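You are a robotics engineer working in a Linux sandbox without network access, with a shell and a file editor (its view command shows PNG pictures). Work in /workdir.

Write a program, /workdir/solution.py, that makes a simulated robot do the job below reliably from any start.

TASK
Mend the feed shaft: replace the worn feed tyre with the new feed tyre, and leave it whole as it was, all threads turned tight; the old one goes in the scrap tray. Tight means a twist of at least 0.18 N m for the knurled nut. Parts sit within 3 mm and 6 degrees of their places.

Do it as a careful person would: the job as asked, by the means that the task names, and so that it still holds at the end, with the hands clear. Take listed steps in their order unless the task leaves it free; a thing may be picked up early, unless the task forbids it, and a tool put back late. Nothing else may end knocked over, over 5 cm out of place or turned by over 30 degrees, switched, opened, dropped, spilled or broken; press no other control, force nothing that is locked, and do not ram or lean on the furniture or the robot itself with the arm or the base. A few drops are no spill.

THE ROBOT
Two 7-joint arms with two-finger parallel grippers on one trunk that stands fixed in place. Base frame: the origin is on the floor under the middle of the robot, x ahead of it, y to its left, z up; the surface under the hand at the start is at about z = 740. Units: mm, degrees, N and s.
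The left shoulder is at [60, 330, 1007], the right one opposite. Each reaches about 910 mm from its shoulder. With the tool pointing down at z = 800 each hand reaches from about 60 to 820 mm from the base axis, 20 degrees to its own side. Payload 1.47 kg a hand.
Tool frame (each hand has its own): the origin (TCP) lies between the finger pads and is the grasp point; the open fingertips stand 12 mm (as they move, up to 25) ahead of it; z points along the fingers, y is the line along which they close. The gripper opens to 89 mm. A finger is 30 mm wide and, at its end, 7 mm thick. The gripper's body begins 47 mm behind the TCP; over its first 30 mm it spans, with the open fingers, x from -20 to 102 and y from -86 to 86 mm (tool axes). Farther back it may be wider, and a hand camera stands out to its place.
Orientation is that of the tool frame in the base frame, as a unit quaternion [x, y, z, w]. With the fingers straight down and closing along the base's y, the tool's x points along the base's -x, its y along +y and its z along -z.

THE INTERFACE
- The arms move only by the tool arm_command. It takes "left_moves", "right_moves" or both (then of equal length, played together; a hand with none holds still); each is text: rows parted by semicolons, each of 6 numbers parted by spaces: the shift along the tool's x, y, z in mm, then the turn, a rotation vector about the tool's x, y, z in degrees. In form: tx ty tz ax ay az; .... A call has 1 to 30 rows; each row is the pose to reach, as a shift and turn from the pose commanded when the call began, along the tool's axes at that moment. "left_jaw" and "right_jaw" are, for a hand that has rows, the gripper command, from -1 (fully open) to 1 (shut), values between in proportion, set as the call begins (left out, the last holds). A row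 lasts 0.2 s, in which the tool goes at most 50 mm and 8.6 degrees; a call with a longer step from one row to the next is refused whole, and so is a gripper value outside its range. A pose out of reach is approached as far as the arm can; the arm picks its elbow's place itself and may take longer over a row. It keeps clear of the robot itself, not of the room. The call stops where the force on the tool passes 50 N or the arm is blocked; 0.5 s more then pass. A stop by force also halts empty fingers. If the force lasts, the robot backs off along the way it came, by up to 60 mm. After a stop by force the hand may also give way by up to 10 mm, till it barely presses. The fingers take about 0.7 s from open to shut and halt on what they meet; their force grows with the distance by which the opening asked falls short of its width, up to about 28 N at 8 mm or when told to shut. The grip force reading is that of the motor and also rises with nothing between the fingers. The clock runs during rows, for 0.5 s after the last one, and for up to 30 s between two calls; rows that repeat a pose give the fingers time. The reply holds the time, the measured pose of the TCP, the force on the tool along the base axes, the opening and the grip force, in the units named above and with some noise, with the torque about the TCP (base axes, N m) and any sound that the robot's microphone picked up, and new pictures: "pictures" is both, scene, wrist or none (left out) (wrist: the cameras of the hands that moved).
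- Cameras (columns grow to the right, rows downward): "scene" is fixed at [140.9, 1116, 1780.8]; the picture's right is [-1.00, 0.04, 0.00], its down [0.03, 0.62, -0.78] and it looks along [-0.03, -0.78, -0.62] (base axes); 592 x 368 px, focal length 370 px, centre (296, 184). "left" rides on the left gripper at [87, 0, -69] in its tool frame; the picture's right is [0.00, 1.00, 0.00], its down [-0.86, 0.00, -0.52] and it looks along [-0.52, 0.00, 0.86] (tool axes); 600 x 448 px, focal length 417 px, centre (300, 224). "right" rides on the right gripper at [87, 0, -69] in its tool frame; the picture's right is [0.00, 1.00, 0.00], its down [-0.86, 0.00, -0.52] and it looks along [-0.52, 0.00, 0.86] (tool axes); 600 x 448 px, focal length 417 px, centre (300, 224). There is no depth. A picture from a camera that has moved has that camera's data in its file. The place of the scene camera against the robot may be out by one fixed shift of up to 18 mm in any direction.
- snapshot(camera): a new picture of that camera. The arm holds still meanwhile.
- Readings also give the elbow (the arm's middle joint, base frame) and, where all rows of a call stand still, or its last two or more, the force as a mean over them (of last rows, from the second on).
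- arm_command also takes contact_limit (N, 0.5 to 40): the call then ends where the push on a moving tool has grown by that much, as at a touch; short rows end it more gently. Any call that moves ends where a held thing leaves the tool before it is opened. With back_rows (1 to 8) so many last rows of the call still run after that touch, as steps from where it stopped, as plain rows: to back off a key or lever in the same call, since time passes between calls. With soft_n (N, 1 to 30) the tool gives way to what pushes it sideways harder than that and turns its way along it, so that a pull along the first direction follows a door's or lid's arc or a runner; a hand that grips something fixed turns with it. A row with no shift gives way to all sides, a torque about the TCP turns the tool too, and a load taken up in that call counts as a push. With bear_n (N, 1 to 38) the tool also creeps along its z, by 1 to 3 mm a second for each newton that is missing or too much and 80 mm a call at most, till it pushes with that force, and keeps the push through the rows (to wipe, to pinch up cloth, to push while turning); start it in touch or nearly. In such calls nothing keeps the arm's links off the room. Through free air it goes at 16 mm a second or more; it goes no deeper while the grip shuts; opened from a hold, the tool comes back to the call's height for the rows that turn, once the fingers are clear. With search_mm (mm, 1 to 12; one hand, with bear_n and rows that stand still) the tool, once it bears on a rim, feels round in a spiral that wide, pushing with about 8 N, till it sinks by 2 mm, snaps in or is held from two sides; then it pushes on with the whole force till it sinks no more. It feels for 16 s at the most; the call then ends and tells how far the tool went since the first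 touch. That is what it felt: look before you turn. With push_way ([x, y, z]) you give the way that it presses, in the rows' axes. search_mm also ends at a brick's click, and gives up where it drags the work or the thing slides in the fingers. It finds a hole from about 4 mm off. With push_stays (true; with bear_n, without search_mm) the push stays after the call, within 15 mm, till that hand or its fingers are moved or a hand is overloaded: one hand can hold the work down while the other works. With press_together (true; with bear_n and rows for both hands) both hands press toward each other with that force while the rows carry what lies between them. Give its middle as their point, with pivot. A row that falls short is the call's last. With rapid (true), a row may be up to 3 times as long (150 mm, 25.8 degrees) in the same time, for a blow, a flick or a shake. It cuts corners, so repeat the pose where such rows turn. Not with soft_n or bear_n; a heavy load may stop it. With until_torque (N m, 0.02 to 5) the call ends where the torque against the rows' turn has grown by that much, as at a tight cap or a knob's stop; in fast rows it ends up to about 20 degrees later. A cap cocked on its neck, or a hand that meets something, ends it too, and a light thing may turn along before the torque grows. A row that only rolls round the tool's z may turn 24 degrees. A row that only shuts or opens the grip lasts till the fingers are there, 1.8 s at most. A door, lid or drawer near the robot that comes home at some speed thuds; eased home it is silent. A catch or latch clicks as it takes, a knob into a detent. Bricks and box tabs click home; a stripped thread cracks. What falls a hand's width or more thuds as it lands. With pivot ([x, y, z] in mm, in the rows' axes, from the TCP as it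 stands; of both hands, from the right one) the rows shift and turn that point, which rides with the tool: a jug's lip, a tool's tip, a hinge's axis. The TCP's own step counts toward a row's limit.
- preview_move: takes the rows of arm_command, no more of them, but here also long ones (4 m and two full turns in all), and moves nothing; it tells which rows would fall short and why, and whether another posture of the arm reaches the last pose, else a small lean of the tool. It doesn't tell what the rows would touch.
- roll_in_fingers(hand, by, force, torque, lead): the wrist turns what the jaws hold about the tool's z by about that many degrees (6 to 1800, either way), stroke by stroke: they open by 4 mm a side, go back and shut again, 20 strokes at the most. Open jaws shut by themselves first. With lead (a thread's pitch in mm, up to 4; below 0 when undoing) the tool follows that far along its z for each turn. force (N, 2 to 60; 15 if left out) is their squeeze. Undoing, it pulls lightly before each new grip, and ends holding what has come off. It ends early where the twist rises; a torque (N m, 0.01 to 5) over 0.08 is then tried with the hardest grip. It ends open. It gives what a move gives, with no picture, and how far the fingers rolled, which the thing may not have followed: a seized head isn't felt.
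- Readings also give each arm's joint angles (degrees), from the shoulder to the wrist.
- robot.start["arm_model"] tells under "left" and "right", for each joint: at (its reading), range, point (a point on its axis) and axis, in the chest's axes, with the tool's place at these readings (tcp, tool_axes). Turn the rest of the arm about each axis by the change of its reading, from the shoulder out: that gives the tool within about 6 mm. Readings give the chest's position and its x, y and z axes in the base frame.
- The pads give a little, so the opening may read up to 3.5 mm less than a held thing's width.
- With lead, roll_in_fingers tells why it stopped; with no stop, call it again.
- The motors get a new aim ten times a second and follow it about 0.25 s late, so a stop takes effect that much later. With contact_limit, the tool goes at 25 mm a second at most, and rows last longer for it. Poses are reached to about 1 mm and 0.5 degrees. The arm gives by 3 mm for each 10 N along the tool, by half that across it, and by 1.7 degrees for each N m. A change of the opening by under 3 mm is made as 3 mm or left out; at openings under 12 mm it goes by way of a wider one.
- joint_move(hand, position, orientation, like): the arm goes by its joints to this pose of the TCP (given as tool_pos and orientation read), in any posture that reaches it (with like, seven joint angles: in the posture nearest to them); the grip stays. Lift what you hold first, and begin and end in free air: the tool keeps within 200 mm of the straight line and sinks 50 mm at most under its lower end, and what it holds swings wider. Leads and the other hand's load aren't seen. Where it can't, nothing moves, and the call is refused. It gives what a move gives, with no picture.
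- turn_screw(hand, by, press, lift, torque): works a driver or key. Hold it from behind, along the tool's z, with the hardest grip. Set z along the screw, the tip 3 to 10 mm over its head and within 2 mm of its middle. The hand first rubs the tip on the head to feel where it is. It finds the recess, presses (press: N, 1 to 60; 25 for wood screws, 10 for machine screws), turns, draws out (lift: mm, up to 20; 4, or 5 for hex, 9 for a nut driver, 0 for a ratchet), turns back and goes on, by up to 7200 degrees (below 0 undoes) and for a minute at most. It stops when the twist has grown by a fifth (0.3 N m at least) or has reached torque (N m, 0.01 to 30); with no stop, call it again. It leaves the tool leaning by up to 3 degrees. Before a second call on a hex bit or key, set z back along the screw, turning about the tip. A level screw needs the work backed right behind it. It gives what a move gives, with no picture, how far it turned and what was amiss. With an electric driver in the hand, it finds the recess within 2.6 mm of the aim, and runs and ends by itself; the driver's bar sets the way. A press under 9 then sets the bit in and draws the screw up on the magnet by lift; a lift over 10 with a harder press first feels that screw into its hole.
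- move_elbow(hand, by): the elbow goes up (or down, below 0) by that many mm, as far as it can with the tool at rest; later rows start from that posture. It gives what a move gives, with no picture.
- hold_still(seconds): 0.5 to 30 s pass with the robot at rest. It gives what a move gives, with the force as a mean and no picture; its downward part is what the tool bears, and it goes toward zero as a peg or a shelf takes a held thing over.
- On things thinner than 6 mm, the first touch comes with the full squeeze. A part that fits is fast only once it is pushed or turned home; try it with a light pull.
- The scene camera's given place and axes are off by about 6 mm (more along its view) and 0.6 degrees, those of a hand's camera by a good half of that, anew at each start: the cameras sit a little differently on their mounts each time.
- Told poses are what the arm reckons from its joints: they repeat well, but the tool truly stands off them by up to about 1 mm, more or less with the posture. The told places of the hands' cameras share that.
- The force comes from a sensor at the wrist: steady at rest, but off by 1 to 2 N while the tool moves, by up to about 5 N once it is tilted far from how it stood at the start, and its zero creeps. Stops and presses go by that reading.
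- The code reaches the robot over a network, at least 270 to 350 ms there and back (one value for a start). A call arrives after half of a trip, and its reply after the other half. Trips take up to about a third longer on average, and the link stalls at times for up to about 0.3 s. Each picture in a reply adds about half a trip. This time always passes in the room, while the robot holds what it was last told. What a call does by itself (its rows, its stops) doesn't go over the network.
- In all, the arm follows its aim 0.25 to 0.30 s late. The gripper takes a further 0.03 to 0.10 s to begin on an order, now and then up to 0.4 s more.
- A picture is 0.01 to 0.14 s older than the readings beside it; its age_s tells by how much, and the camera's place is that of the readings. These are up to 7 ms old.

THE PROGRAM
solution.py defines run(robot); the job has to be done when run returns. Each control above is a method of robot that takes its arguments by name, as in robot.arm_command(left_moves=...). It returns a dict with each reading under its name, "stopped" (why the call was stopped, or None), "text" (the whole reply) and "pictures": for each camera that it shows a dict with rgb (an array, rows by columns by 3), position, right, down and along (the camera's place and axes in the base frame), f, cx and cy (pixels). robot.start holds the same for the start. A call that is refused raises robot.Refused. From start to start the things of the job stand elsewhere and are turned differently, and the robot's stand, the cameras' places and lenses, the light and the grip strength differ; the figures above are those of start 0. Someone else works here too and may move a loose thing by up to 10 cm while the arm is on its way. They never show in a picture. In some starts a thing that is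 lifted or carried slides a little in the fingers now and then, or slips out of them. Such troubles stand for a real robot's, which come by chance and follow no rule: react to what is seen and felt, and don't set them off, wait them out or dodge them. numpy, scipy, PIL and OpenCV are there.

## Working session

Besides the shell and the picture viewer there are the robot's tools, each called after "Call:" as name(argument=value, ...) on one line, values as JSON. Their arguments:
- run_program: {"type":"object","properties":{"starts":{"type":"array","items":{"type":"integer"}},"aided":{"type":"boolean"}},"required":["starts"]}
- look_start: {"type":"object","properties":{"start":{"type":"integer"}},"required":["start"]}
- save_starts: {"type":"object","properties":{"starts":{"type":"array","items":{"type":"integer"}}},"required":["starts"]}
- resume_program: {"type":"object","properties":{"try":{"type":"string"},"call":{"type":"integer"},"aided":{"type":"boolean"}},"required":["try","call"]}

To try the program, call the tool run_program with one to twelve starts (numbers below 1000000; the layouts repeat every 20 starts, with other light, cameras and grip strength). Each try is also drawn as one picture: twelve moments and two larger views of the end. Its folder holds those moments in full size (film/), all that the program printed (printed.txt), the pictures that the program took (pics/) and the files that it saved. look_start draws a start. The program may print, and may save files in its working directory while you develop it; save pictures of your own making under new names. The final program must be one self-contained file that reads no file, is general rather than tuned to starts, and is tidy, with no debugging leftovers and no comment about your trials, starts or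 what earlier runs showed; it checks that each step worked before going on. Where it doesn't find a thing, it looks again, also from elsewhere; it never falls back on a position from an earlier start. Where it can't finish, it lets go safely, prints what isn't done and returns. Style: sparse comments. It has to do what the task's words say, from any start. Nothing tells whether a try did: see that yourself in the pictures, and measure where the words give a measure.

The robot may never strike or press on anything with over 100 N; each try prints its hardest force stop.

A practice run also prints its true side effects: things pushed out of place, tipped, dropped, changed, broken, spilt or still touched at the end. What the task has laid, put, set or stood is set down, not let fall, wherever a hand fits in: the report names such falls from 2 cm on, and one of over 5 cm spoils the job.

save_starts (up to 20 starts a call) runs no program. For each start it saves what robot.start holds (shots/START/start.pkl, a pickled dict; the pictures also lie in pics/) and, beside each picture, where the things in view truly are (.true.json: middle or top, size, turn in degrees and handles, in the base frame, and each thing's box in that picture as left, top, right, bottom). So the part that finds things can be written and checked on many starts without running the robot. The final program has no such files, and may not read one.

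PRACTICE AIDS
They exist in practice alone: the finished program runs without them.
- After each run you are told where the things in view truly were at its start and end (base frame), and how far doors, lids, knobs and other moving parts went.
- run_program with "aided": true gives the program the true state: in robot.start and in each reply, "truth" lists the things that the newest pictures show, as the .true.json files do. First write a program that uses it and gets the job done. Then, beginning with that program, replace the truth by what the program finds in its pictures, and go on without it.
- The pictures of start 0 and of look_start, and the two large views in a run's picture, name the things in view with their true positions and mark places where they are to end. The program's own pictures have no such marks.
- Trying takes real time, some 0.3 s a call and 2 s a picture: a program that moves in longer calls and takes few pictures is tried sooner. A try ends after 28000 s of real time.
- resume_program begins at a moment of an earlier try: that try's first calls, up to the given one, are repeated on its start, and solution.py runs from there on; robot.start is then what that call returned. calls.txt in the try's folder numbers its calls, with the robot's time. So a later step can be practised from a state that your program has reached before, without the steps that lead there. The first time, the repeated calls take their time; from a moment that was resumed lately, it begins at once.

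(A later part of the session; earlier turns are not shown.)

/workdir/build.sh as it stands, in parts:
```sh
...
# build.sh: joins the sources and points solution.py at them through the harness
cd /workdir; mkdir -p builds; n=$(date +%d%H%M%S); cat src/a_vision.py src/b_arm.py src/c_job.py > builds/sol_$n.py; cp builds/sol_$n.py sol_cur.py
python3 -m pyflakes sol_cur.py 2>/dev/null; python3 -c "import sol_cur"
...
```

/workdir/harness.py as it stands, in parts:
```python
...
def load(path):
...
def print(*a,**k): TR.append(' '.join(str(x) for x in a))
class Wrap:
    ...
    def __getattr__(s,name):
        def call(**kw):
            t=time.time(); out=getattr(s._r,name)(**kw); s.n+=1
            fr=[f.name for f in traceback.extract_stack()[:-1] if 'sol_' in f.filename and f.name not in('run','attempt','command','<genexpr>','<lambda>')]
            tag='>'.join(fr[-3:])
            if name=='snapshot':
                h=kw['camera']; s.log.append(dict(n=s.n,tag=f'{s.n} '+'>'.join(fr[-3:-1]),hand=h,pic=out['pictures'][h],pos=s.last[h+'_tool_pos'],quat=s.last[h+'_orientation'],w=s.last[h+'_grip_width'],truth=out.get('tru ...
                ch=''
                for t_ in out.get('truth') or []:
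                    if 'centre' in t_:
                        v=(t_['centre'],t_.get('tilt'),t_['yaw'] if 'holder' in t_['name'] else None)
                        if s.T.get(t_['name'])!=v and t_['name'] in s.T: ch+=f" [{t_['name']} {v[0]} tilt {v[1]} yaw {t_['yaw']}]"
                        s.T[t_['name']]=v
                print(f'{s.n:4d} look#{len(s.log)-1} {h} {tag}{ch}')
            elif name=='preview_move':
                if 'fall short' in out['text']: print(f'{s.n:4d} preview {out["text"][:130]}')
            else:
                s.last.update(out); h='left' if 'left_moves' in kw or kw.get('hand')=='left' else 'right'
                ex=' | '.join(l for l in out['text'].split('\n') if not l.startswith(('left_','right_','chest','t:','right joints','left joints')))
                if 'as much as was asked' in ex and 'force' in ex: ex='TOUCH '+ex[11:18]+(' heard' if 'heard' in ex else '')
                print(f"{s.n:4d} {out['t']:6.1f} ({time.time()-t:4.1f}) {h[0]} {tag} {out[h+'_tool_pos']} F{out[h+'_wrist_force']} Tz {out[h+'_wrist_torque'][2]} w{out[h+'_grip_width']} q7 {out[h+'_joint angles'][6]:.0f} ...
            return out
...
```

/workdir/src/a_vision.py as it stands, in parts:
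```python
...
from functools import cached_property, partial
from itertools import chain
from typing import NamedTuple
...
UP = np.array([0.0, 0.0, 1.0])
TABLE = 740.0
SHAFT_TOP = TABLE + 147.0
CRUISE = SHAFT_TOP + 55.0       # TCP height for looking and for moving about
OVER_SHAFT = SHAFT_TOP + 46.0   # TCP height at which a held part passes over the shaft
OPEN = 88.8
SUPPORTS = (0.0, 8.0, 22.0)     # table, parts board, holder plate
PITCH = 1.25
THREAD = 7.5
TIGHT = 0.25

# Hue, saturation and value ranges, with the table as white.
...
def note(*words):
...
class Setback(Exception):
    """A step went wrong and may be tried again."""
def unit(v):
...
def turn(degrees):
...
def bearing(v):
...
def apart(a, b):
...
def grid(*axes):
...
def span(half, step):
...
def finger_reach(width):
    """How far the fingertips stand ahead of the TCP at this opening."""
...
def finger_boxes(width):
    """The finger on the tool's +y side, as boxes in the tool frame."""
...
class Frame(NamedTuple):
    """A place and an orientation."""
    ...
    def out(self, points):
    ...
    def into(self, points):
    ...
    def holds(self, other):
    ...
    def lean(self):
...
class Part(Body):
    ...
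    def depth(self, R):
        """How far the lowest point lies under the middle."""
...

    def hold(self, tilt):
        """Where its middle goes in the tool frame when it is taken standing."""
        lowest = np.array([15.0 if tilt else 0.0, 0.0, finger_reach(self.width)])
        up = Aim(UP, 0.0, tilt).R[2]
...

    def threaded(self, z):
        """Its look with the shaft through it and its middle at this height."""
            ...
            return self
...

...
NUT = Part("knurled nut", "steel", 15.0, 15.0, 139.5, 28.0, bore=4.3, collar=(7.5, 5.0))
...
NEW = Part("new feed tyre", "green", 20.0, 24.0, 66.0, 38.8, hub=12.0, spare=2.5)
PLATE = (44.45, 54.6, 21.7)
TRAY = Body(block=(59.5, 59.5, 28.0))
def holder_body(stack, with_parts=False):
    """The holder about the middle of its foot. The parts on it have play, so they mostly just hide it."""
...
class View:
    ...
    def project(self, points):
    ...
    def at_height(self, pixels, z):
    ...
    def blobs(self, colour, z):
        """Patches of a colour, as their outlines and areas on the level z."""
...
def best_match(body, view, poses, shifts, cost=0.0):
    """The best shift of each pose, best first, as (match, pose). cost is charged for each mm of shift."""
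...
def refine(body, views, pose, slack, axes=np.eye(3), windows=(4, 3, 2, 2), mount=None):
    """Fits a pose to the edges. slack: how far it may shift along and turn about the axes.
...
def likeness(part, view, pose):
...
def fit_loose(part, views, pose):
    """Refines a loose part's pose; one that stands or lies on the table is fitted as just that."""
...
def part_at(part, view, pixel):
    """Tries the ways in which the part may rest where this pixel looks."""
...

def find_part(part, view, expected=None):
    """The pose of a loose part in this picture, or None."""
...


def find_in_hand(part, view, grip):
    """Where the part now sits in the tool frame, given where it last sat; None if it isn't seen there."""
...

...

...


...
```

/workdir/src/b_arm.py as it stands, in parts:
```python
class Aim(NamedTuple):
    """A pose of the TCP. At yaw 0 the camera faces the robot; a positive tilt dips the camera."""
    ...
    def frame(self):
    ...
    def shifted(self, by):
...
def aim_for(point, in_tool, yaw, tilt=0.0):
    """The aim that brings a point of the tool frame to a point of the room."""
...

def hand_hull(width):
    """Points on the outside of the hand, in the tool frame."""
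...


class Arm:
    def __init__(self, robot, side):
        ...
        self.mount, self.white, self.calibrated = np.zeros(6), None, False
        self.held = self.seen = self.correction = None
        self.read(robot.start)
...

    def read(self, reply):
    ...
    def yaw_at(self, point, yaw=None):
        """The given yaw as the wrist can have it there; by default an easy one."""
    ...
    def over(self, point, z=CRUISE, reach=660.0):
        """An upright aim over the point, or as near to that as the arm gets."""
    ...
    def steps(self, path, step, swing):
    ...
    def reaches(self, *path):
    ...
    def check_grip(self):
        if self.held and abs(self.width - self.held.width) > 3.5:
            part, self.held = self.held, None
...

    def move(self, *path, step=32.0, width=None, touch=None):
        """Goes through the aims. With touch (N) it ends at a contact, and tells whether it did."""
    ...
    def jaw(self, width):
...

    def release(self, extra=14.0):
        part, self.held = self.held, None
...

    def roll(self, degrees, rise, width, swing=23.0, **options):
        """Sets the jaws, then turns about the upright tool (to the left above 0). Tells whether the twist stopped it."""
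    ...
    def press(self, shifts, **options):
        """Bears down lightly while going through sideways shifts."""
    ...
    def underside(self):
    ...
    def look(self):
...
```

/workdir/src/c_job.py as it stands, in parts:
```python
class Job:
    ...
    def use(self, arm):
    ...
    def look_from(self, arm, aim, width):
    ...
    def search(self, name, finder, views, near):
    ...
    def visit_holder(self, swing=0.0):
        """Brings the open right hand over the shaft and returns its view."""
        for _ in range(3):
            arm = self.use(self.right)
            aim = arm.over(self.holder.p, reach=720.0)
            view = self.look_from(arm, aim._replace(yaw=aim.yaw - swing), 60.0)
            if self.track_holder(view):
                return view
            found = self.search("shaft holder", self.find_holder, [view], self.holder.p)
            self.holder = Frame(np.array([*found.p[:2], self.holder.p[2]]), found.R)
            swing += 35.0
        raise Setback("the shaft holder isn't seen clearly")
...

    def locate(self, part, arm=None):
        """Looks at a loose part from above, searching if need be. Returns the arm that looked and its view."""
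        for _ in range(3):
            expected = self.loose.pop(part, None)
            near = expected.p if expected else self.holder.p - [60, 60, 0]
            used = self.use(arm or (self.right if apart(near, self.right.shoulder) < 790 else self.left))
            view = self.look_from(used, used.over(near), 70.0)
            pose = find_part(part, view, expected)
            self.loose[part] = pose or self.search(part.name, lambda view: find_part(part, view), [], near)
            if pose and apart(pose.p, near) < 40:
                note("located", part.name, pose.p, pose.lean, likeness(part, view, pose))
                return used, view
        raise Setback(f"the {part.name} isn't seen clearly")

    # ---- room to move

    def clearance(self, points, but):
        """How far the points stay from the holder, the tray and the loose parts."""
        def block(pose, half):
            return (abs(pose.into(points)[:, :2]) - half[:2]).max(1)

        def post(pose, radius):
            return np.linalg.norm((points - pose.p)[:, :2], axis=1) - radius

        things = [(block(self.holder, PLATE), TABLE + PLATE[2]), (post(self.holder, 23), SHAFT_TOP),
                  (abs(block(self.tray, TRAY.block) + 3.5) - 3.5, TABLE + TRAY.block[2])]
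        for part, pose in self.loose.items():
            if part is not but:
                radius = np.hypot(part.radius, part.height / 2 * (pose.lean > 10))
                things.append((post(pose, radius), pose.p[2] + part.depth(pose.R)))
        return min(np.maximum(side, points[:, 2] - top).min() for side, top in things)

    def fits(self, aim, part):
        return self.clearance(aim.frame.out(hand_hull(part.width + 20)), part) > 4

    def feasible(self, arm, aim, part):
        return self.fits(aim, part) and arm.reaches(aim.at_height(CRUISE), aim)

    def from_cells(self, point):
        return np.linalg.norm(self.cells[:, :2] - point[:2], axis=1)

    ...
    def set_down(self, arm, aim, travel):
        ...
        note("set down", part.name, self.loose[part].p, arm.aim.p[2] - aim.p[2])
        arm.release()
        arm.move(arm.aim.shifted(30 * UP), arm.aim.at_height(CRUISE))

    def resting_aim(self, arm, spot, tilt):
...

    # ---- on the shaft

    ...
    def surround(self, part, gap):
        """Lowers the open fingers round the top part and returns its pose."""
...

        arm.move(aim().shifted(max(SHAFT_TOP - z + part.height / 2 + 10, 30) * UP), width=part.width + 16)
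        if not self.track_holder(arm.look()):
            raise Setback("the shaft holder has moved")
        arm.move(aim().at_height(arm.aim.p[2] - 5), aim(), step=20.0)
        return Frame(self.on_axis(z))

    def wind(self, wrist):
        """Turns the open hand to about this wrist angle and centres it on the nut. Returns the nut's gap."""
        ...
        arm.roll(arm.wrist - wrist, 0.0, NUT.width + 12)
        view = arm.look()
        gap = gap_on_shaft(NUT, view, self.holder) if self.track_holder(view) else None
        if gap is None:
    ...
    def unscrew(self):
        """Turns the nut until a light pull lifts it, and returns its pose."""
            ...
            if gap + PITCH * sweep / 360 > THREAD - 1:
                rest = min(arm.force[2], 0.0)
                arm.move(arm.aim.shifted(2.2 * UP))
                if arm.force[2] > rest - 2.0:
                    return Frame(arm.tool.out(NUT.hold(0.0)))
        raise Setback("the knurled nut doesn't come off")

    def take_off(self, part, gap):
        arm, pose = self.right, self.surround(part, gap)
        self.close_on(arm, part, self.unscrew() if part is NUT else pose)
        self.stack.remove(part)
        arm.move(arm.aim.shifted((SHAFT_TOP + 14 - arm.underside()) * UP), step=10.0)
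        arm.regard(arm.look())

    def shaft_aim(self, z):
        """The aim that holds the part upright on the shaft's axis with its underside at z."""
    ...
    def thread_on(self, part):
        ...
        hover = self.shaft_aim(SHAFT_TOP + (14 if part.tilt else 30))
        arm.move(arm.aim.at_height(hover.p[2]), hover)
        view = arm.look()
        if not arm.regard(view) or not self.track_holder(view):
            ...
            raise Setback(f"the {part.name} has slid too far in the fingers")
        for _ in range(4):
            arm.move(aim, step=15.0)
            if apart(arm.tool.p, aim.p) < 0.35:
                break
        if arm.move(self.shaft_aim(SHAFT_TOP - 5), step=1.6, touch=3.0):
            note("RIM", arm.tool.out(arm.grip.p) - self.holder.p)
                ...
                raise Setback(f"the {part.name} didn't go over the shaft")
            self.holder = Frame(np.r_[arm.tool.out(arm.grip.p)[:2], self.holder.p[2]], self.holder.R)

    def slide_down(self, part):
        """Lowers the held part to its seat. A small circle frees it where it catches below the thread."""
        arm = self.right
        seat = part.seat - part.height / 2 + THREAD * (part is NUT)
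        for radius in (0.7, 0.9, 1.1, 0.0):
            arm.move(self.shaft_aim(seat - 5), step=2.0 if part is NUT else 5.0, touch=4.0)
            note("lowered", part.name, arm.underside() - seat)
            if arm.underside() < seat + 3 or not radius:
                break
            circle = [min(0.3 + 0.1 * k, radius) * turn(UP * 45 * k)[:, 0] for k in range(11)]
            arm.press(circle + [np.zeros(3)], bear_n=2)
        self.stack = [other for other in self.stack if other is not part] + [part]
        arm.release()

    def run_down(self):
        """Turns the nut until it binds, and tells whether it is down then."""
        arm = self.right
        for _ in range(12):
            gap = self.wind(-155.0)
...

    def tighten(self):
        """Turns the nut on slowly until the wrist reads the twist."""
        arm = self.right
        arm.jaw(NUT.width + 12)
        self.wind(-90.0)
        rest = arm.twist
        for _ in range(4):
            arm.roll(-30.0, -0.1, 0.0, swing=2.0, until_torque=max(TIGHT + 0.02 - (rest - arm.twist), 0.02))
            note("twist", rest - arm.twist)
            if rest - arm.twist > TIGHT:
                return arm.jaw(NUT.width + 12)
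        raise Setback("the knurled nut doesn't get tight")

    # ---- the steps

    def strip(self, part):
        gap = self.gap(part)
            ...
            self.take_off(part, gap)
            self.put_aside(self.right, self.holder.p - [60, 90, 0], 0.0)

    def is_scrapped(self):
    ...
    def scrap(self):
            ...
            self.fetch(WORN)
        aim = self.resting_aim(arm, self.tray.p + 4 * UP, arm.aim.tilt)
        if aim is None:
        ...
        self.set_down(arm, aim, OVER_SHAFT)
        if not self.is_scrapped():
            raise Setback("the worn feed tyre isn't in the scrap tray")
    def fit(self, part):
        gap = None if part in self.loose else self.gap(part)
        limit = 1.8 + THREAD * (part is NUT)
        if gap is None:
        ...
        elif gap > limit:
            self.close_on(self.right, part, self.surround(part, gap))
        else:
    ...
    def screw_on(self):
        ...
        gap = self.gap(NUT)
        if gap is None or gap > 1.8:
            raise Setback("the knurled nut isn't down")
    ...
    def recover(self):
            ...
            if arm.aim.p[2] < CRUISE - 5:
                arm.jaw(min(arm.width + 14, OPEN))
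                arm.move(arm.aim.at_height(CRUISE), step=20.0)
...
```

```bash
cd /workdir && cp -r src src_v2 && python3 - <<'E'
import re
def sub(s,a,b,n=1):
    assert s.count(a)>=1,(a,s.count(a)); assert n!=1 or s.count(a)==1,(a,s.count(a)); return s.replace(a,b)
def between(s,a,b,new):
    i=s.index(a); j=s.index(b,i); return s[:i]+new+s[j:]
s=open('src/a_vision.py').read()
s=sub(s,"from itertools import chain","from itertools import chain, product")
s=sub(s,"OVER_SHAFT = SHAFT_TOP + 46.0   # TCP height at which a held part passes over the shaft\n","LOW = 34.0                      # parts are carried this far over the table\n")
s=sub(s,"TIGHT = 0.25\n","TIGHT = 0.24\n")
s=between(s,"    def hold(self, tilt):","    def threaded(self, z):",'''    def lean(self, R):
        """How far it is from standing the right way up."""
        return np.degrees(np.arccos(np.clip(R[2, 2] if self.collar else abs(R[2, 2]), -1, 1)))

    def hold(self, tilt, lying=False):
        """Where its middle goes in the tool frame, with the fingers reaching almost down to its support."""
        corner = np.array([15.0 * np.sign(tilt), 0.0, finger_reach(self.width)])
        room = self.radius - 2.0 if lying else self.height / 2 - self.spare
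        ahead, _, up = Aim(UP, 0.0, tilt).R
        return corner + room * (up + ahead * (1.42 / np.tan(np.radians(2 * tilt)) if tilt else 0.0))

    def rims(self):
        return np.array([r * turn(UP * a)[0] + z * UP for r, *ends in self.solids for z in ends for a in range(0, 360, 20)])

''')
s=between(s,"def find_part(part, view, expected=None):","def find_in_hand(",'''def find_part(part, view, expected=None, plausible=lambda pose: True):
    """The pose of a loose part in this picture, or None."""
    if expected is not None:
        pose = fit_loose(part, [view], best_match(part, view, [expected], grid(span(8, 1), span(8, 1), [0]))[0][1])
        if likeness(part, view, pose) > (0.5 if part is NUT else 0.62):
            return pose
    found, z = [], TABLE + part.height / 2
    for hull, area in view.blobs(part.colour, z):
        if 0.4 < area / (np.pi * part.radius ** 2) < 6:
            found.append(part_at(part, view, view.project(np.array([*cv2.minAreaRect(hull)[0], z]))))
    score, pose = max((item for item in found if plausible(item[1])), key=lambda item: item[0], default=(0, None))
    return pose if score > 0.45 else None


def find_again(part, first, second, pose):
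    """Fits a part that the first view showed at the pose to both views; None if the second doesn't show it there."""
    ray = unit(pose.p - first.eye.p)
    shifts = grid(span(3, 1), span(3, 1), span(15, 1)) @ np.array([[1, 0, 0], [0, 1, 0], ray])
    pose = fit_loose(part, [first, second], best_match(part, second, [pose], shifts, 0.003)[0][1])
    note("close", part.name, pose.p, pose.lean, likeness(part, second, pose), likeness(part, first, pose))
    return pose if likeness(part, second, pose) > 0.4 else None


''')
open('src/a_vision.py','w').write(s)

s=open('src/b_arm.py').read()
s=between(s,"def hand_hull(width):","class Arm:",'''class Grasp(NamedTuple):
    """Where a part's middle goes in the tool frame, how the hand is turned, and the opening on the part."""
    point: np.ndarray
    yaw: float
    tilt: float
    width: float

    def aim(self, pose):
        return aim_for(pose.p, self.point, self.yaw, self.tilt)


def hand_hull(width):
    """Points on the outside of the hand and the wrist, in the tool frame."""
    boxes = [box * side for box in finger_boxes(width) for side in ([1, 1, 1], [1, -1, 1])]
    boxes += [([-20, -45, -100], [102, 45, -47]), ([-45, -50, -170], [45, 50, -90]), ([-65, -65, -300], [65, 65, -180])]
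    points = []
    for low, high in boxes:
        inside = grid(*(np.linspace(a, b, int(abs(b - a) / 8) + 2) for a, b in zip(low, high)))
        points.append(inside[((inside == low) | (inside == high)).any(1)])
    return np.vstack(points)


''')
s=sub(s,"self.held = self.seen = self.correction = None","self.held = self.held_width = self.seen = self.correction = None")
s=sub(s,"abs(self.width - self.held.width) > 3.5","abs(self.width - self.held_width) > 3.5")
s=between(s,"    def release(self, extra=14.0):","    def roll(",'''    def release(self):
        self.held = None
        self.jaw(self.width + GAPE)

    def settle(self, aim, within):
        for _ in range(4):
            self.move(aim, step=15.0)
            if apart(self.tool.p, aim.p) < within:
                break

''')
open('src/b_arm.py','w').write(s)
s=open('src/a_vision.py').read()
s=sub(s,"OPEN = 88.8\n","OPEN = 88.8\nGAPE = 14.0                     # how much wider than a part the fingers open\n")
open('src/a_vision.py','w').write(s)

s=open('src/c_job.py').read()
s=between(s,"    def locate(self, part, arm=None):","    # ---- on the shaft",'''    def locate(self, part, arm=None):
        """Looks at a loose part from above, searching if need be. Returns the arm that looked and its view."""
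        expected, refuted = self.loose.pop(part, None), []

        def plausible(pose):
            taken = [(self.holder.p, 26)] + [(other.p, 18) for other in self.loose.values()] + refuted
            return all(apart(pose.p, place) > distance for place, distance in taken)

        for _ in range(5):
            near = expected.p if expected else self.holder.p
            used = self.use(arm or (self.right if apart(near, self.right.shoulder) < 790 else self.left))
            aim = used.over(near, CRUISE + 50 * (expected is None))
            view = self.look_from(used, aim._replace(yaw=aim.yaw + used.sign * 60 * (self.tries // 2)), 70.0)
            pose = find_part(part, view, expected, plausible)
            if pose and expected and apart(pose.p, near) < 40:
                note("located", part.name, pose.p, pose.lean, likeness(part, view, pose))
                self.loose[part] = pose
                return used, view
            refuted += [(near, 15)]
            expected = pose or self.search(part.name, lambda view: find_part(part, view, None, plausible), [], near)
        raise Setback(f"the {part.name} isn't seen clearly")

    # ---- room to move

    def headroom(self, points, margin, but=None):
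        """How far the points have to rise to be over all known things that are within the margin of them."""
        def block(pose, half):
            return (abs(pose.into(points)[:, :2]) - half[:2]).max(1)

        def off(pose):
            return np.linalg.norm((points - pose.p)[:, :2], axis=1)

        shaft, body = off(self.holder), holder_body(self.stack)
        things = [(shaft - radius, TABLE + top) for radius, _, top in body.solids + body.covers]
        things += [(block(self.holder, PLATE), TABLE + PLATE[2]),
                   (abs(block(self.tray, TRAY.block) + 2) - 2, TABLE + TRAY.block[2])]
        for part, pose in self.loose.items():
            if part is not but:
                radius = np.hypot(part.radius, part.height / 2 * (pose.lean > 10))
                things.append((off(pose) - radius, pose.p[2] + part.depth(pose.R)))
        return max((top - points[side < margin, 2]).max(initial=-np.inf) for side, top in things)

    def fits(self, aim, width, part):
        """Whether the open hand has room at the aim without leaning over what stands behind the work."""
        points = aim.frame.out(hand_hull(width + GAPE))
        behind = max(self.holder.p[0] + 150, aim.p[0] + 60) + 0.7 * (points[:, 2] - TABLE)
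        return (points[:, 0] < behind).all() and self.headroom(points, 2.5, part) < 1

    def from_cells(self, point):
        return np.linalg.norm(self.cells[:, :2] - point[:2], axis=1)

    def free_spots(self, arm, near):
        """Places on the bare table with room for a part and the fingers; near ones far from the edge first."""
        bare = self.bare.reshape(len(np.unique(self.cells[:, 0])), -1).astype(np.uint8)
        bare = cv2.morphologyEx(bare, cv2.MORPH_CLOSE, np.ones((2, 2), np.uint8))
        room = 5 * cv2.distanceTransform(np.pad(bare, 1), cv2.DIST_L2, 5)[1:-1, 1:-1].ravel()
        good = (room > 28) & (self.from_cells(self.holder.p) > 105) & (self.from_cells(self.tray.p) > 110)
        good &= self.cells[:, 0] < self.holder.p[0] + 70
        for reacher in (arm, self.right):
            good &= abs(self.from_cells(reacher.shoulder) - 515) < 205
        for part, pose in self.loose.items():
            good &= self.from_cells(pose.p) > (90 if part is NEW else 65)
        cost = self.from_cells(near) - np.minimum(room, 45) + 1.5 * np.maximum(self.holder.p[0] - self.cells[:, 0], 0)
        for _ in range(16):
            if not good.any():
                break
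            spot = self.cells[good][cost[good].argmin()]
            good &= self.from_cells(spot) > 25
            yield spot

    def yaws(self, arm, point):
        """Yaws for working at a point, easiest first; after repeated setbacks others come first."""
        offsets = np.roll([0, -15, 20, 40, 60, 80, 105, 130, 160, 190, 220, 250], -3 * (self.tries // 3))
        return list(arm.yaw_at(point) + arm.sign * offsets)

    def choose(self, arm, part, pose, grasps):
        """The first of the grasps for which there is room and which the arm reaches, or None."""
        beyond = set()
        for grasp in grasps:
            aim = grasp.aim(pose)
            if (aim.yaw, aim.tilt) not in beyond and self.fits(aim, grasp.width, part):
                if arm.reaches(aim.at_height(CRUISE), aim):
                    return grasp
                beyond.add((aim.yaw, aim.tilt))
        return None

    def working_grasps(self, part, point):
        """Grasps of a standing part with which the right hand can put it on the shaft."""
        return [Grasp(part.hold(part.tilt), yaw, part.tilt, part.width) for yaw in self.yaws(self.right, point)]

    def any_grasps(self, arm, part):
        """Grasps of a part however it rests, first those with which it can be stood up."""
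        pose = self.loose[part]
        axis = pose.R[:, 2]
        if abs(axis[2]) > 0.99:
            sides = [bearing(thing.R[:, 0]) + k for thing in (self.holder, self.tray) for k in (0, 90, 180, 270)]
            ways = [(yaw, part.width) for yaw in self.yaws(arm, pose.p) + sides]
        else:
            ways = [(bearing(axis) + k, part.width) for k in (0, 180)]
            ways += [(bearing(axis) + k, part.height - 1.5) for k in (90, 270) if abs(axis[2]) < 0.2]
        ranked = []
        for tilt, (yaw, width) in product((0.0, 30.0, -50.0), ways):
            R = Aim(UP, yaw, tilt).R
            left = min(part.lean(Aim(UP, yaw, then).R @ R.T @ pose.R) for then in TILTS)
            for aside in (0, 6, -6, 11, -11):
                point = part.hold(tilt, abs(axis[2]) < 0.7) + aside * Aim(UP, 0.0, tilt).R[0]
                ranked.append(((left + 10) // 30, abs(aside), Grasp(point, arm.yaw_at(pose.p, yaw), tilt, width)))
        return [grasp for *_, grasp in sorted(ranked, key=lambda item: item[:2])]

    # ---- holding parts

    def close_on(self, arm, part, pose, width):
        """Grips a part that rests at the pose, and notes how it sits in the hand."""
        arm.jaw(0.0)
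        if abs(arm.width - width) > 3:
            raise Setback(f"the fingers missed the {part.name}")
        view, on_shaft = arm.look(), part in self.stack
        body = part.threaded(pose.p[2]) if on_shaft else part
        slack = (0.2 if arm.aim.tilt else 1.5, 1.5, 0, 0, 0, 0)
        grip = arm.tool.holds(refine(body, [view], pose, slack, turn(UP * arm.aim.yaw), (5, 3, 2, 2)))
        seen = grip if on_shaft else find_in_hand(part, view, grip) or grip
        # The table tells the part's range better than its size does, so later looks are corrected by as much.
        arm.held, arm.held_width, arm.seen = part, arm.width, seen
        arm.correction = seen.holds(grip) if np.linalg.norm(seen.p - grip.p) < 2.5 else Frame(np.zeros(3))
        self.loose.pop(part, None)

    def pick(self, arm, part, view, grasp):
        pose = self.loose[part]
        aim = grasp.aim(pose)
        arm.move(aim.at_height(CRUISE), aim.shifted((2 * part.depth(pose.R) + 26) * UP), width=grasp.width + GAPE)
        pose = find_again(part, view, arm.look(), pose)
        if pose is None:
            raise Setback(f"the {part.name} is no longer where it was")
        self.loose[part], aim = pose, grasp.aim(pose)
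        arm.move(aim.at_height(arm.aim.p[2] - 12))
        if arm.move(aim, step=5.0, touch=4.0):
            if arm.aim.p[2] > aim.p[2] + 4:
                raise Setback(f"the fingers met something on the way to the {part.name}")
            arm.move(arm.aim.shifted(1.5 * UP))
        self.close_on(arm, part, pose, grasp.width)

    def carry(self, arm, goal):
        """Takes the held part to the goal, as low as the things on the way allow."""
        hull = np.vstack([hand_hull(arm.width), arm.grip.out(arm.held.rims())])
        path = []
        for aim in [arm.aim] + arm.steps([goal.at_height(arm.aim.p[2])], 8.0, 7.0):
            points = aim.frame.out(hull)
            path.append(aim.shifted(max(self.headroom(points, 16.0) + 14, TABLE + LOW - points[:, 2].min()) * UP))
        heights = np.array([aim.p[2] for aim in path])
        heights[[0, -1]] = max(heights[0], arm.aim.p[2]), max(heights[-1], goal.p[2])
        heights = np.minimum(np.maximum.accumulate(heights), np.maximum.accumulate(heights[::-1])[::-1])
        bends = np.r_[1, abs(np.diff(heights, 2)), 1] > 0.3
        arm.move(*(aim.at_height(z) for aim, z, bend in zip(path, heights, bends) if bend), goal)

    def set_down(self, arm, aim):
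        """Lowers the held part to the aim and lets go once it bears on something."""
        part = arm.held
        if not arm.move(aim.shifted(-14 * UP), step=3.5, touch=3.0) or arm.aim.p[2] > aim.p[2] + 12:
            self.bare &= self.from_cells(arm.tool.out(arm.grip.p)) > 30
            raise Setback(f"the {part.name} can't be set down there")
        self.loose[part] = arm.tool.carry(arm.grip)
        note("set down", part.name, self.loose[part].p, arm.aim.p[2] - aim.p[2])
        arm.release()
        arm.move(arm.aim.shifted(30 * UP), arm.aim.at_height(CRUISE))

    def resting_aim(self, arm, spot, tilt):
        """An aim at which the held part or the fingers touch down at the spot, or None."""
        tips = grid([-15, 15], [0], [finger_reach(arm.width)]) - arm.grip.p
        R = Aim(spot, 0.0, tilt).R
        pose = Frame(spot + max(arm.held.depth(R @ arm.grip.R), -(tips @ R.T)[:, 2].min()) * UP)
        grasp = self.choose(arm, arm.held, pose, [Grasp(arm.grip.p, yaw, tilt, arm.width) for yaw in self.yaws(arm, spot)])
        return grasp and grasp.aim(pose)

    def put_aside(self, arm):
        """Sets the held part down on a free place of the table, as upright as the hand can."""
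        part = arm.held
        best = min(TILTS, key=lambda tilt: part.lean(Aim(UP, 0.0, tilt).R @ arm.grip.R))
        for tilt, spot in product((best, 0.0), self.free_spots(arm, arm.aim.p)):
            pose = Frame(spot + part.height / 2 * UP)
            roomy = any(self.fits(grasp.aim(pose), grasp.width, part) for grasp in self.working_grasps(part, spot)[:5])
            aim = roomy and self.resting_aim(arm, spot, tilt)
            if aim:
                self.carry(arm, aim.shifted(LOW * UP))
                return self.set_down(arm, aim)
        raise Setback(f"there is no free place for the {part.name}")

    def shift(self, arm, part, view):
        """Stands a part up, or brings it to where the right hand can take it."""
        grasp = self.choose(arm, part, self.loose[part], self.any_grasps(arm, part))
        if grasp is None:
            arm, view = self.locate(part, self.left if arm is self.right else self.right)
            grasp = self.choose(arm, part, self.loose[part], self.any_grasps(arm, part))
        if grasp is None:
            raise Setback(f"neither hand can get at the {part.name}")
        note("shift", grasp)
        self.pick(arm, part, view, grasp)
        self.put_aside(arm)

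    def fetch(self, part):
        """Ends with the part standing in the right hand."""
        for _ in range(6):
            arm, view = self.locate(part)
            pose = self.loose[part]
            if arm is self.right and pose.lean < 8:
                grasp = self.choose(arm, part, pose, self.working_grasps(part, pose.p))
                if grasp:
                    return self.pick(arm, part, view, grasp)
            self.shift(arm, part, view)
        raise Setback(f"the {part.name} won't stand up")

''')
s=sub(s,"width=part.width + 16)","width=part.width + GAPE)")
s=sub(s,"        arm.move(aim().at_height(arm.aim.p[2] - 5), aim(), step=20.0)\n",'''        arm.move(aim().at_height(arm.aim.p[2] - 5))
        if arm.move(aim(), step=5.0, touch=6.0) and arm.aim.p[2] > aim().p[2] + 3:
            raise Setback(f"the fingers met something on the way to the {part.name}")
''')
s=sub(s,'''                rest = min(arm.force[2], 0.0)
                arm.move(arm.aim.shifted(2.2 * UP))
                if arm.force[2] > rest - 2.0:
''','''                before = arm.tool.p[2]
                arm.move(arm.aim.at_height(before + 2.8))
                note("pull", arm.tool.p[2] - before)
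                if arm.tool.p[2] > before + 1.4:
''')
s=between(s,"    def take_off(self, part, gap):","    def shaft_aim(",'''    def take_off(self, part, gap):
        arm, pose = self.right, self.surround(part, gap)
        self.close_on(arm, part, self.unscrew() if part is NUT else pose, part.width)
        self.stack.remove(part)
        if arm.move(arm.aim.shifted((SHAFT_TOP + 14 - arm.underside()) * UP), step=2.0 if part is NUT else 5.0, touch=6.0):
            raise Setback(f"the {part.name} sticks on the shaft")

''')
s=between(s,"        arm.move(arm.aim.at_height(hover.p[2]), hover)\n","        view = arm.look()\n        if not arm.regard","        self.carry(arm, hover)\n")
s=sub(s,'''        for _ in range(4):
            arm.move(aim, step=15.0)
            if apart(arm.tool.p, aim.p) < 0.35:
                break
''',"        arm.settle(aim, 0.35)\n")
s=sub(s,"            self.holder = Frame(np.r_[arm.tool.out(arm.grip.p)[:2], self.holder.p[2]], self.holder.R)\n",'''            self.felt_shaft(arm.tool.out(arm.grip.p))

    def felt_shaft(self, point):
        self.holder = Frame(np.r_[point[:2], self.holder.p[2]], self.holder.R)

    def centre_in_play(self):
        """Feels the held part's play round the shaft, just over where it stands, and goes to the middle of it."""
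        arm = self.right
        z = arm.underside() + 3
        for way in np.eye(3)[:2]:
            ends = []
            for side in (2.2, -2.2):
                arm.move(self.shaft_aim(z).shifted(side * way), step=1.5)
                ends.append(arm.tool.out(arm.grip.p) - self.holder.p)
            note("play", (ends[0] - ends[1]) @ way, np.mean(ends, 0) @ way)
            self.felt_shaft(self.holder.p + way * (np.mean(ends, 0) @ way))
        arm.settle(self.shaft_aim(z), 0.25)
''')
s=between(s,"    def slide_down(self, part):","    def run_down(self):",'''    def slide_down(self, part):
        """Lowers the held part to its seat. It may catch on the shoulder under the thread."""
        arm = self.right
        seat = part.seat - part.height / 2 + THREAD * (part is NUT)
        for k in range(10):
            arm.move(self.shaft_aim(seat - 5), step=2.0 if part is NUT else 5.0, touch=4.0)
            note("lowered", part.name, arm.underside() - seat)
            if arm.underside() < seat + 3:
                break
            if k % 3 == 0 and arm.underside() < SHAFT_TOP - 8:
                self.centre_in_play()
            else:
                circle = [min(0.3 + 0.07 * n, 1.1) * turn(UP * 50 * n)[0] for n in range(14)]
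                arm.press(circle + [np.zeros(3)], bear_n=2)
        self.stack = [other for other in self.stack if other is not part] + [part]
        arm.release()

''')
s=between(s,"    def tighten(self):","    # ---- the steps",'''    def tighten(self):
        """Turns the nut slowly up to the twist, then by small steps until the resting wrist reads it."""
        arm = self.right
        arm.jaw(NUT.width + 12)
        self.wind(-90.0)
        rest = arm.twist
        arm.jaw(0.0)
        any(arm.roll(-45.0, -0.15, 0.0, swing=2.0, until_torque=max(TIGHT - rest + arm.twist, 0.05)) for _ in range(3))
        for _ in range(6):
            arm.roll(-3.0, 0.0, 0.0, swing=1.5)
            note("twist", rest - arm.twist)
            if rest - arm.twist > TIGHT:
                return arm.jaw(NUT.width + 12)
        raise Setback("the knurled nut doesn't get tight")

''')
s=sub(s,"self.put_aside(self.right, self.holder.p - [60, 90, 0], 0.0)","self.put_aside(self.right)")
s=between(s,"        aim = self.resting_aim(arm, self.tray.p + 4 * UP","        if not self.is_scrapped():",'''        for _ in range(3):
            aim = self.resting_aim(arm, self.tray.p + 4 * UP, arm.aim.tilt)
            if aim is None:
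                raise Setback("there is no way into the scrap tray")
            self.carry(arm, aim.shifted(38 * UP))
            if self.over_tray(arm.look()):
                break
        self.set_down(arm, aim)
''')
s=sub(s,"limit = 1.8 + THREAD","limit = 2.5 + THREAD")
s=sub(s,"gap is None or gap > 1.8","gap is None or gap > 2.5")
s=sub(s,"self.close_on(self.right, part, self.surround(part, gap))","self.close_on(self.right, part, self.surround(part, gap), part.width)")
s=sub(s,'''                    arm.release()
                else:
                    self.put_aside(arm, middle, arm.aim.tilt)''','''                    self.slide_down(arm.held)
                else:
                    self.put_aside(arm)''')
s=sub(s,"arm.jaw(min(arm.width + 14, OPEN))","arm.jaw(arm.width + 8)")
open('src/c_job.py','w').write(s)
s=open('src/a_vision.py').read()
s=sub(s,"SUPPORTS = (","TILTS = np.arange(-50.0, 31.0, 5.0)\nSUPPORTS = (")
open('src/a_vision.py','w').write(s)
E
grep -n "scrap>\|is_scrapped" runs/011_start1/printed.txt | cut -c1-260; grep -n "tighten" -A1 runs/011_start2/printed.txt | cut -c1-220 | head -30
```

```text
147: 111  200.6 ( 4.5) r scrap>take_off>move [497.4, -108.0, 932.0] F[0.9, -0.1, -1.5] Tz -0.01 w37.5 q7 -83 
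148: 112 look#32 right scrap>take_off>look [worn feed tyre [505.0, -110.0, 913.0] tilt 0 yaw -90.0]
150: 114  204.9 ( 3.6) r scrap>set_down>move [592.5, -265.3, 808.8] F[1.0, -0.3, -1.4] Tz 0.0 w37.5 q7 -86 
151: 115  208.2 ( 3.6) r scrap>set_down>move [592.6, -265.7, 774.6] F[0.8, -0.7, -0.3] Tz 0.0 w37.5 q7 -83 TOUCH row 12 
154: 117  211.5 ( 1.2) r scrap>set_down>move [592.3, -265.2, 942.2] F[1.1, -0.4, -1.0] Tz 0.01 w51.9 q7 -100 
363: 265  463.0 ( 2.5) r screw_on>tighten>jaw [605.1, -10.2, 899.2] F[0.0, -0.1, 0.2] Tz 0.0 w40.5 q7 -40 
364: 266  464.7 ( 1.1) r tighten>wind>roll [604.9, -10.7, 898.8] F[0.0, -0.8, 0.0] Tz 0.0 w40.5 q7 -87 
365: 267 look#74 right tighten>wind>look [brass bush [604.0, -10.0, 864.0] tilt 0 yaw -88.0] [knurled nut [605.0, -10.0, 879.0] tilt 0 yaw 104.0]
366-       * holder [605.51  -9.88 740.35] 0.02 [0.9  0.92]
--
368: 268  466.3 ( 0.7) r tighten>wind>move [605.2, -10.3, 899.3] F[0.0, -0.1, 0.1] Tz -0.01 w40.5 q7 -87 
369: 269  470.7 (12.2) r screw_on>tighten>roll [605.1, -9.3, 899.4] F[-1.7, -0.4, 1.1] Tz 0.0 w27.2 q7 -75 stopped in row 9 (right hand): the torque grew by the amount asked; the commanded pose is now the measured one
370-       * twist -0.01
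371: 270  472.2 ( 5.0) r screw_on>tighten>roll [605.1, -9.3, 899.4] F[-0.1, -0.5, 0.5] Tz -0.18 w27.2 q7 -72 stopped in row 4 (right hand): the torque grew by the amount asked; the commanded pose is now the measured one
372-       * twist 0.17
373: 271  473.6 ( 4.3) r screw_on>tighten>roll [605.1, -9.3, 899.4] F[-0.9, -0.3, 0.6] Tz -0.23 w27.2 q7 -72 stopped in row 3 (right hand): the torque grew by the amount asked; the commanded pose is now the measured one
374-       * twist 0.22
375: 272  475.0 ( 4.2) r screw_on>tighten>roll [605.1, -9.3, 899.4] F[0.1, 0.2, 0.2] Tz -0.21 w27.2 q7 -71 stopped in row 3 (right hand): the torque grew by the amount asked; the commanded pose is now the measured one
376-       * twist 0.2
--
394: 284  490.6 ( 2.2) r screw_on>tighten>jaw [604.7, -9.9, 900.0] F[0.1, -0.2, 0.2] Tz -0.01 w39.6 q7 -154 
395: 285  492.2 ( 1.0) r tighten>wind>roll [604.6, -10.6, 899.4] F[-0.3, -0.5, -0.5] Tz 0.0 w39.6 q7 -94 
396: 286 look#78 right tighten>wind>look
397-       * holder [605.35  -9.59 740.35] -0.01 [0.89 0.9 ]
--
399: 287  493.8 ( 0.7) r tighten>wind>move [605.6, -9.1, 898.7] F[0.1, -0.4, 0.2] Tz -0.01 w39.6 q7 -94 
400: 288  495.5 ( 3.0) r screw_on>tighten>roll [604.7, -9.2, 898.8] F[-0.2, -0.1, 0.1] Tz -0.15 w28.4 q7 -93 stopped in row 4 (right hand): the torque grew by the amount asked; the commanded pose is now the measured one
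401-       * twist 0.14
402: 289  496.9 ( 4.3) r screw_on>tighten>roll [604.7, -9.2, 898.7] F[-0.1, -0.1, 0.2] Tz -0.15 w28.0 q7 -93 stopped in row 3 (right hand): the torque grew by the amount asked; the commanded pose is now the measured one
403-       * twist 0.14
404: 290  498.2 ( 4.0) r screw_on>tighten>roll [604.6, -9.2, 898.5] F[0.6, 0.3, 0.2] Tz -0.09 w28.0 q7 -93 stopped in row 3 (right hand): the torque grew by the amount asked; the commanded pose is now the measured one
405-       * twist 0.08
406: 291  499.6 ( 4.2) r screw_on>tighten>roll [604.6, -9.2, 898.3] F[0.1, 0.2, 0.1] Tz -0.18 w28.0 q7 -92 stopped in row 3 (right hand): the torque grew by the amount asked; the commanded pose is now the measured one
407-       * twist 0.17
--
```

```bash
cd /workdir && grep -n "def " src/c_job.py | awk '{print $1,$3}' | tr '\n' ' '; echo; grep -n "out of reach" -B3 runs/011_start1/printed.txt | cut -c1-330 | head; sed -n '/def is_scrapped/,/def fit/p' src/c_job.py
```

```text
4: __init__(self, 16: use(self, 22: look_from(self, 27: sweep(self, 37: search(self, 44: map_table(self, 49: find_holder(self, 50: plausible(pose): 57: find_tray(self, 60: survey(self): 69: calibrate(self, 96: track_holder(self, 108: visit_holder(self, 121: gap(self, 132: locate(self, 136: plausible(pose): 156: headroom(self, 158: block(pose, 161: off(pose): 174: fits(self, 180: from_cells(self, 183: free_spots(self, 202: yaws(self, 207: choose(self, 218: working_grasps(self, 222: any_grasps(self, 243: close_on(self, 258: pick(self, 273: carry(self, 286: set_down(self, 297: resting_aim(self, 305: put_aside(self, 318: shift(self, 330: fetch(self, 344: on_axis(self, 347: surround(self, 351: aim(): 362: wind(self, 373: unscrew(self): 391: take_off(self, 398: shaft_aim(self, 405: thread_on(self, 424: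 felt_shaft(self, 427: centre_in_play(self): 440: slide_down(self, 457: run_down(self): 467: tighten(self): 484: strip(self, 492: is_scrapped(self): 498: scrap(self): 518: fit(self, 534: screw_on(self): 545: steps(self): 554: recover(self): 567: attempt(self, 578: withdraw(self): 584:def  
155- 118  213.5 ( 1.3) r locate>look_from>move [600.6, -267.5, 941.7] F[0.2, 0.1, 0.0] Tz 0.01 w69.9 q7 -108 
156- 119 look#33 right locate>look_from>look [worn feed tyre [601.0, -268.0, 756.0] tilt 0 yaw -94.0]
157-       * located worn feed tyre [ 601.78 -268.77  752.  ] 0.0 0.77
158: 120  216.8 ( 1.9) r locate>look_from>move [539.7, 65.6, 941.0] F[0.6, -0.1, 0.2] Tz 0.0 w69.9 q7 -109 right hand out of reach, approached as far as the arm can: row 8 (row 8: joint 1 at its end (1 is at the shoulder); short by 11.0 mm and 1.0 degrees)
159:setback: the right arm fell short of its aim: out of reach
    def is_scrapped(self):
        view = self.locate(WORN)[1]
        self.find_tray([view], self.tray.p)
        pose = self.loose[WORN]
        return abs(self.tray.into(pose.p)[:2]).max() < 45 and pose.p[2] < TABLE + 30

    def scrap(self):
        arm = self.right
        gap = None if WORN in self.loose else self.gap(WORN)
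        if gap is not None:
            self.take_off(WORN, gap)
        elif self.is_scrapped():
            return
        else:
            self.fetch(WORN)
        for _ in range(3):
            aim = self.resting_aim(arm, self.tray.p + 4 * UP, arm.aim.tilt)
            if aim is None:
                raise Setback("there is no way into the scrap tray")
            self.carry(arm, aim.shifted(38 * UP))
            if self.over_tray(arm.look()):
                break
        self.set_down(arm, aim)
        if not self.is_scrapped():
            raise Setback("the worn feed tyre isn't in the scrap tray")

    def fit(self, part):
```

```bash
cd /workdir && cat > ed.py <<'E'
def sub(s,a,b):
    assert s.count(a)==1,(a,s.count(a)); return s.replace(a,b)
def between(s,a,b,new):
    i=s.index(a); j=s.index(b,i); return s[:i]+new+s[j:]
class F:
    def __init__(s,n): s.p='/workdir/src/'+{'a':'a_vision.py','b':'b_arm.py','c':'c_job.py'}[n]; s.s=open(s.p).read()
    def sub(s,a,b): s.s=sub(s.s,a,b); return s
    def between(s,a,b,new): s.s=between(s.s,a,b,new); return s
    def save(s): open(s.p,'w').write(s.s)
E
python3 - <<'E'
from ed import *
F('c').between("        for _ in range(3):\n            aim = self.resting_aim(arm, self.tray.p","        self.set_down(arm, aim)\n        if not self.is_scrapped",'''        aim = self.resting_aim(arm, self.tray.p + 4 * UP, arm.aim.tilt)
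        if aim is None:
            raise Setback("there is no way into the scrap tray")
        self.carry(arm, aim.shifted(LOW * UP))
''').save()
s=open('harness.py').read()
s=s.replace("""q7 {out[h+'_joint angles'][6]:.0f}""","""q{[int(q) for q in out[h+'_joint angles']]}""")
open('harness.py','w').write(s)
E
./build.sh; python3 - <<'E'
import pickle
s=pickle.load(open('/workdir/shots/0/start.pkl','rb'))
for j in s['arm_model']['right']['joints'] if 'joints' in s['arm_model']['right'] else [s['arm_model']['right']]: print(j)
E
```

```text
{'at': [30.16, -5.26, 0.0, 109.68, -0.01, 75.58, -149.89], 'range': [[-175.0, 175.0], [-116.0, 118.0], [-175.0, 175.0], [-3.0, 181.0], [-175.0, 175.0], [-95.0, 178.0], [-175.0, 175.0]], 'point': [[60.0, -330.0, 0.0], [60.0, -330.0, 0.0], [36.8, -343.5, 291.8], [82.0, -317.2, 296.6], [385.5, -140.9, 286.3], [385.5, -140.9, 286.3], [451.2, -102.7, 189.3]], 'axis': [[0.0, 0.0, 1.0], [-0.5024, 0.8646, 0.0], [-0.0792, -0.046, 0.9958], [-0.5024, 0.8646, 0.0], [0.8374, 0.4866, -0.249], [-0.5024, 0.8646, -0.0001], [0.0, -0.0002, -1.0]], 'slides': [False, False, False, False, False, False, False], 'tcp': [451.2, -102.7, 39.5], 'tool_axes': [[-1.0, -0.0009, 0.0], [-0.0009, 1.0, -0.0002], [0.0, -0.0002, -1.0]]}
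```

Call:
run_program(starts=[1,3,9,16], aided=true)

```text
start 1: the program ran to its end; ended at 852 s after 498 calls; force stops 0; side effects: none; picture: runs/013_start1/film.png
truly, at the start (base frame, mm): drive gear middle [505.0, -110.0, 774.0], turned -90.0 degrees; new feed tyre middle [525.0, 117.0, 752.0], turned 108.0 degrees; long spacer middle [505.0, -110.0, 831.0], turned -90.0 degrees; guide disc middle [505.0, -110.0, 850.0], turned -90.0 degrees; brass bush middle [505.0, -110.0, 864.0], turned -90.0 degrees; knurled nut middle [505.0, -110.0, 879.0], turned -90.0 degrees; worn feed tyre middle [505.0, -110.0, 806.0], turned -90.0 degrees; scrap tray inside top [594.0, -265.0, 743.0], turned -95.0 degrees; shaft holder middle [505.0, -110.0, 813.0], turned -90.0 degrees; scrap tray middle [594.0, -265.0, 754.0], turned -95.0 degrees
truly, at the end (base frame, mm): drive gear middle [502.0, -112.0, 774.0], turned -101.0 degrees; new feed tyre middle [502.0, -111.0, 806.0], turned 118.0 degrees; long spacer middle [502.0, -112.0, 831.0], turned -101.0 degrees; guide disc middle [501.0, -112.0, 850.0], turned -101.0 degrees; brass bush middle [502.0, -112.0, 864.0], turned -102.0 degrees; knurled nut middle [501.0, -112.0, 879.0], turned -25.0 degrees; worn feed tyre middle [600.0, -267.0, 756.0], turned -109.0 degrees; scrap tray inside top [594.0, -265.0, 743.0], turned -95.0 degrees
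[120 t239] setback: the right arm fell short of its aim: out of reach
[129 t252] setback: the right arm fell short of its aim: out of reach
[138 t266] setback: the right arm fell short of its aim: out of reach
[147 t281] setback: the right arm fell short of its aim: out of reach
[327 t593] setback: the knurled nut doesn't get tight
[351 t629] setback: the knurled nut doesn't get tight
[375 t663] setback: the knurled nut doesn't get tight
[399 t698] setback: the knurled nut doesn't get tight
[423 t733] setback: the knurled nut doesn't get tight
[447 t769] setback: the knurled nut doesn't get tight
[471 t808] setback: the knurled nut doesn't get tight
[495 t843] setback: the knurled nut doesn't get tight
[498 t852] not done: screw the knurled nut on tight
real 1410 s, sim 852 s, 498 calls

start 3: the program ran to its end; ended at 750 s after 432 calls; force stops 0; side effects: none; picture: runs/013_start3/film.png
truly, at the start (base frame, mm): drive gear middle [555.0, -10.0, 774.0], turned -90.0 degrees; new feed tyre middle [544.0, 209.0, 752.0], turned -38.0 degrees; long spacer middle [555.0, -10.0, 831.0], turned -90.0 degrees; guide disc middle [555.0, -10.0, 850.0], turned -90.0 degrees; brass bush middle [555.0, -10.0, 864.0], turned -90.0 degrees; knurled nut middle [555.0, -10.0, 879.0], turned -90.0 degrees; worn feed tyre middle [555.0, -10.0, 806.0], turned -90.0 degrees; scrap tray inside top [655.0, -193.0, 743.0], turned -92.0 degrees; shaft holder middle [555.0, -10.0, 813.0], turned -90.0 degrees
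truly, at the end (base frame, mm): drive gear middle [553.0, -10.0, 774.0], turned -99.0 degrees; new feed tyre middle [553.0, -10.0, 806.0], turned -62.0 degrees; long spacer middle [553.0, -10.0, 831.0], turned -98.0 degrees; guide disc middle [553.0, -10.0, 850.0], turned -100.0 degrees; brass bush middle [552.0, -10.0, 864.0], turned -99.0 degrees; knurled nut middle [553.0, -10.0, 879.0], turned 30.0 degrees; worn feed tyre middle [657.0, -192.0, 756.0], turned -110.0 degrees; scrap tray inside top [655.0, -193.0, 743.0], turned -92.0 degrees
[237 t411] setback: the knurled nut isn't seen on the shaft
[285 t521] setback: the knurled nut doesn't get tight
[309 t556] setback: the knurled nut doesn't get tight
[333 t592] setback: the knurled nut doesn't get tight
[357 t629] setback: the knurled nut doesn't get tight
[381 t666] setback: the knurled nut doesn't get tight
[405 t704] setback: the knurled nut doesn't get tight
[429 t741] setback: the knurled nut doesn't get tight
[432 t749] not done: screw the knurled nut on tight
real 1254 s, sim 749 s, 432 calls

start 9: the program ran to its end; ended at 756 s after 439 calls; force stops 0; side effects: none; picture: runs/013_start9/film.png
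truly, at the start (base frame, mm): drive gear middle [505.0, -10.0, 774.0], turned -90.0 degrees; new feed tyre middle [543.0, 238.0, 752.0], turned -158.0 degrees; long spacer middle [505.0, -10.0, 831.0], turned -90.0 degrees; guide disc middle [505.0, -10.0, 850.0], turned -90.0 degrees; brass bush middle [505.0, -10.0, 864.0], turned -90.0 degrees; knurled nut middle [505.0, -10.0, 879.0], turned -90.0 degrees; worn feed tyre middle [505.0, -10.0, 806.0], turned -90.0 degrees; scrap tray inside top [584.0, -168.0, 743.0], turned -102.0 degrees; shaft holder middle [505.0, -10.0, 813.0], turned -90.0 degrees
truly, at the end (base frame, mm): drive gear middle [504.0, -9.0, 774.0], turned -95.0 degrees; new feed tyre middle [504.0, -10.0, 806.0], turned -176.0 degrees; long spacer middle [504.0, -9.0, 831.0], turned -95.0 degrees; guide disc middle [504.0, -9.0, 850.0], turned -96.0 degrees; brass bush middle [504.0, -9.0, 864.0], turned -96.0 degrees; knurled nut middle [504.0, -10.0, 879.0], turned 32.0 degrees; worn feed tyre middle [582.0, -168.0, 756.0], turned -109.0 degrees; scrap tray inside top [584.0, -168.0, 743.0], turned -102.0 degrees
[268 t510] setback: the knurled nut doesn't get tight
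[292 t544] setback: the knurled nut doesn't get tight
[316 t577] setback: the knurled nut doesn't get tight
[340 t611] setback: the knurled nut doesn't get tight
[364 t644] setback: the knurled nut doesn't get tight
[388 t679] setback: the knurled nut doesn't get tight
[412 t714] setback: the knurled nut doesn't get tight
[436 t749] setback: the knurled nut doesn't get tight
[439 t756] not done: screw the knurled nut on tight
real 1329 s, sim 756 s, 439 calls

start 16: the program ran to its end; ended at 787 s after 437 calls; force stops 0; side effects: none; picture: runs/013_start16/film.png
truly, at the start (base frame, mm): drive gear middle [605.0, -10.0, 774.0], turned -90.0 degrees; new feed tyre middle [640.0, 96.0, 752.0], turned 40.0 degrees; long spacer middle [605.0, -10.0, 831.0], turned -90.0 degrees; guide disc middle [605.0, -10.0, 850.0], turned -90.0 degrees; brass bush middle [605.0, -10.0, 864.0], turned -90.0 degrees; knurled nut middle [605.0, -10.0, 879.0], turned -90.0 degrees; worn feed tyre middle [605.0, -10.0, 806.0], turned -90.0 degrees; scrap tray inside top [702.0, -180.0, 743.0], turned -111.0 degrees
truly, at the end (base frame, mm): drive gear middle [605.0, -9.0, 774.0], turned -90.0 degrees; new feed tyre middle [605.0, -9.0, 806.0], turned 34.0 degrees; long spacer middle [605.0, -10.0, 831.0], turned -90.0 degrees; guide disc middle [605.0, -10.0, 850.0], turned -91.0 degrees; brass bush middle [605.0, -10.0, 864.0], turned -90.0 degrees; knurled nut middle [605.0, -10.0, 879.0], turned 90.0 degrees; worn feed tyre middle [700.0, -180.0, 756.0], turned -106.0 degrees; scrap tray inside top [702.0, -180.0, 743.0], turned -111.0 degrees
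[266 t524] setback: the knurled nut doesn't get tight
[290 t562] setback: the knurled nut doesn't get tight
[314 t598] setback: the knurled nut doesn't get tight
[338 t634] setback: the knurled nut doesn't get tight
[362 t671] setback: the knurled nut doesn't get tight
[386 t708] setback: the knurled nut doesn't get tight
[410 t745] setback: the knurled nut doesn't get tight
[434 t780] setback: the knurled nut doesn't get tight
[437 t787] not done: screw the knurled nut on tight
real 1387 s, sim 787 s, 437 calls
```

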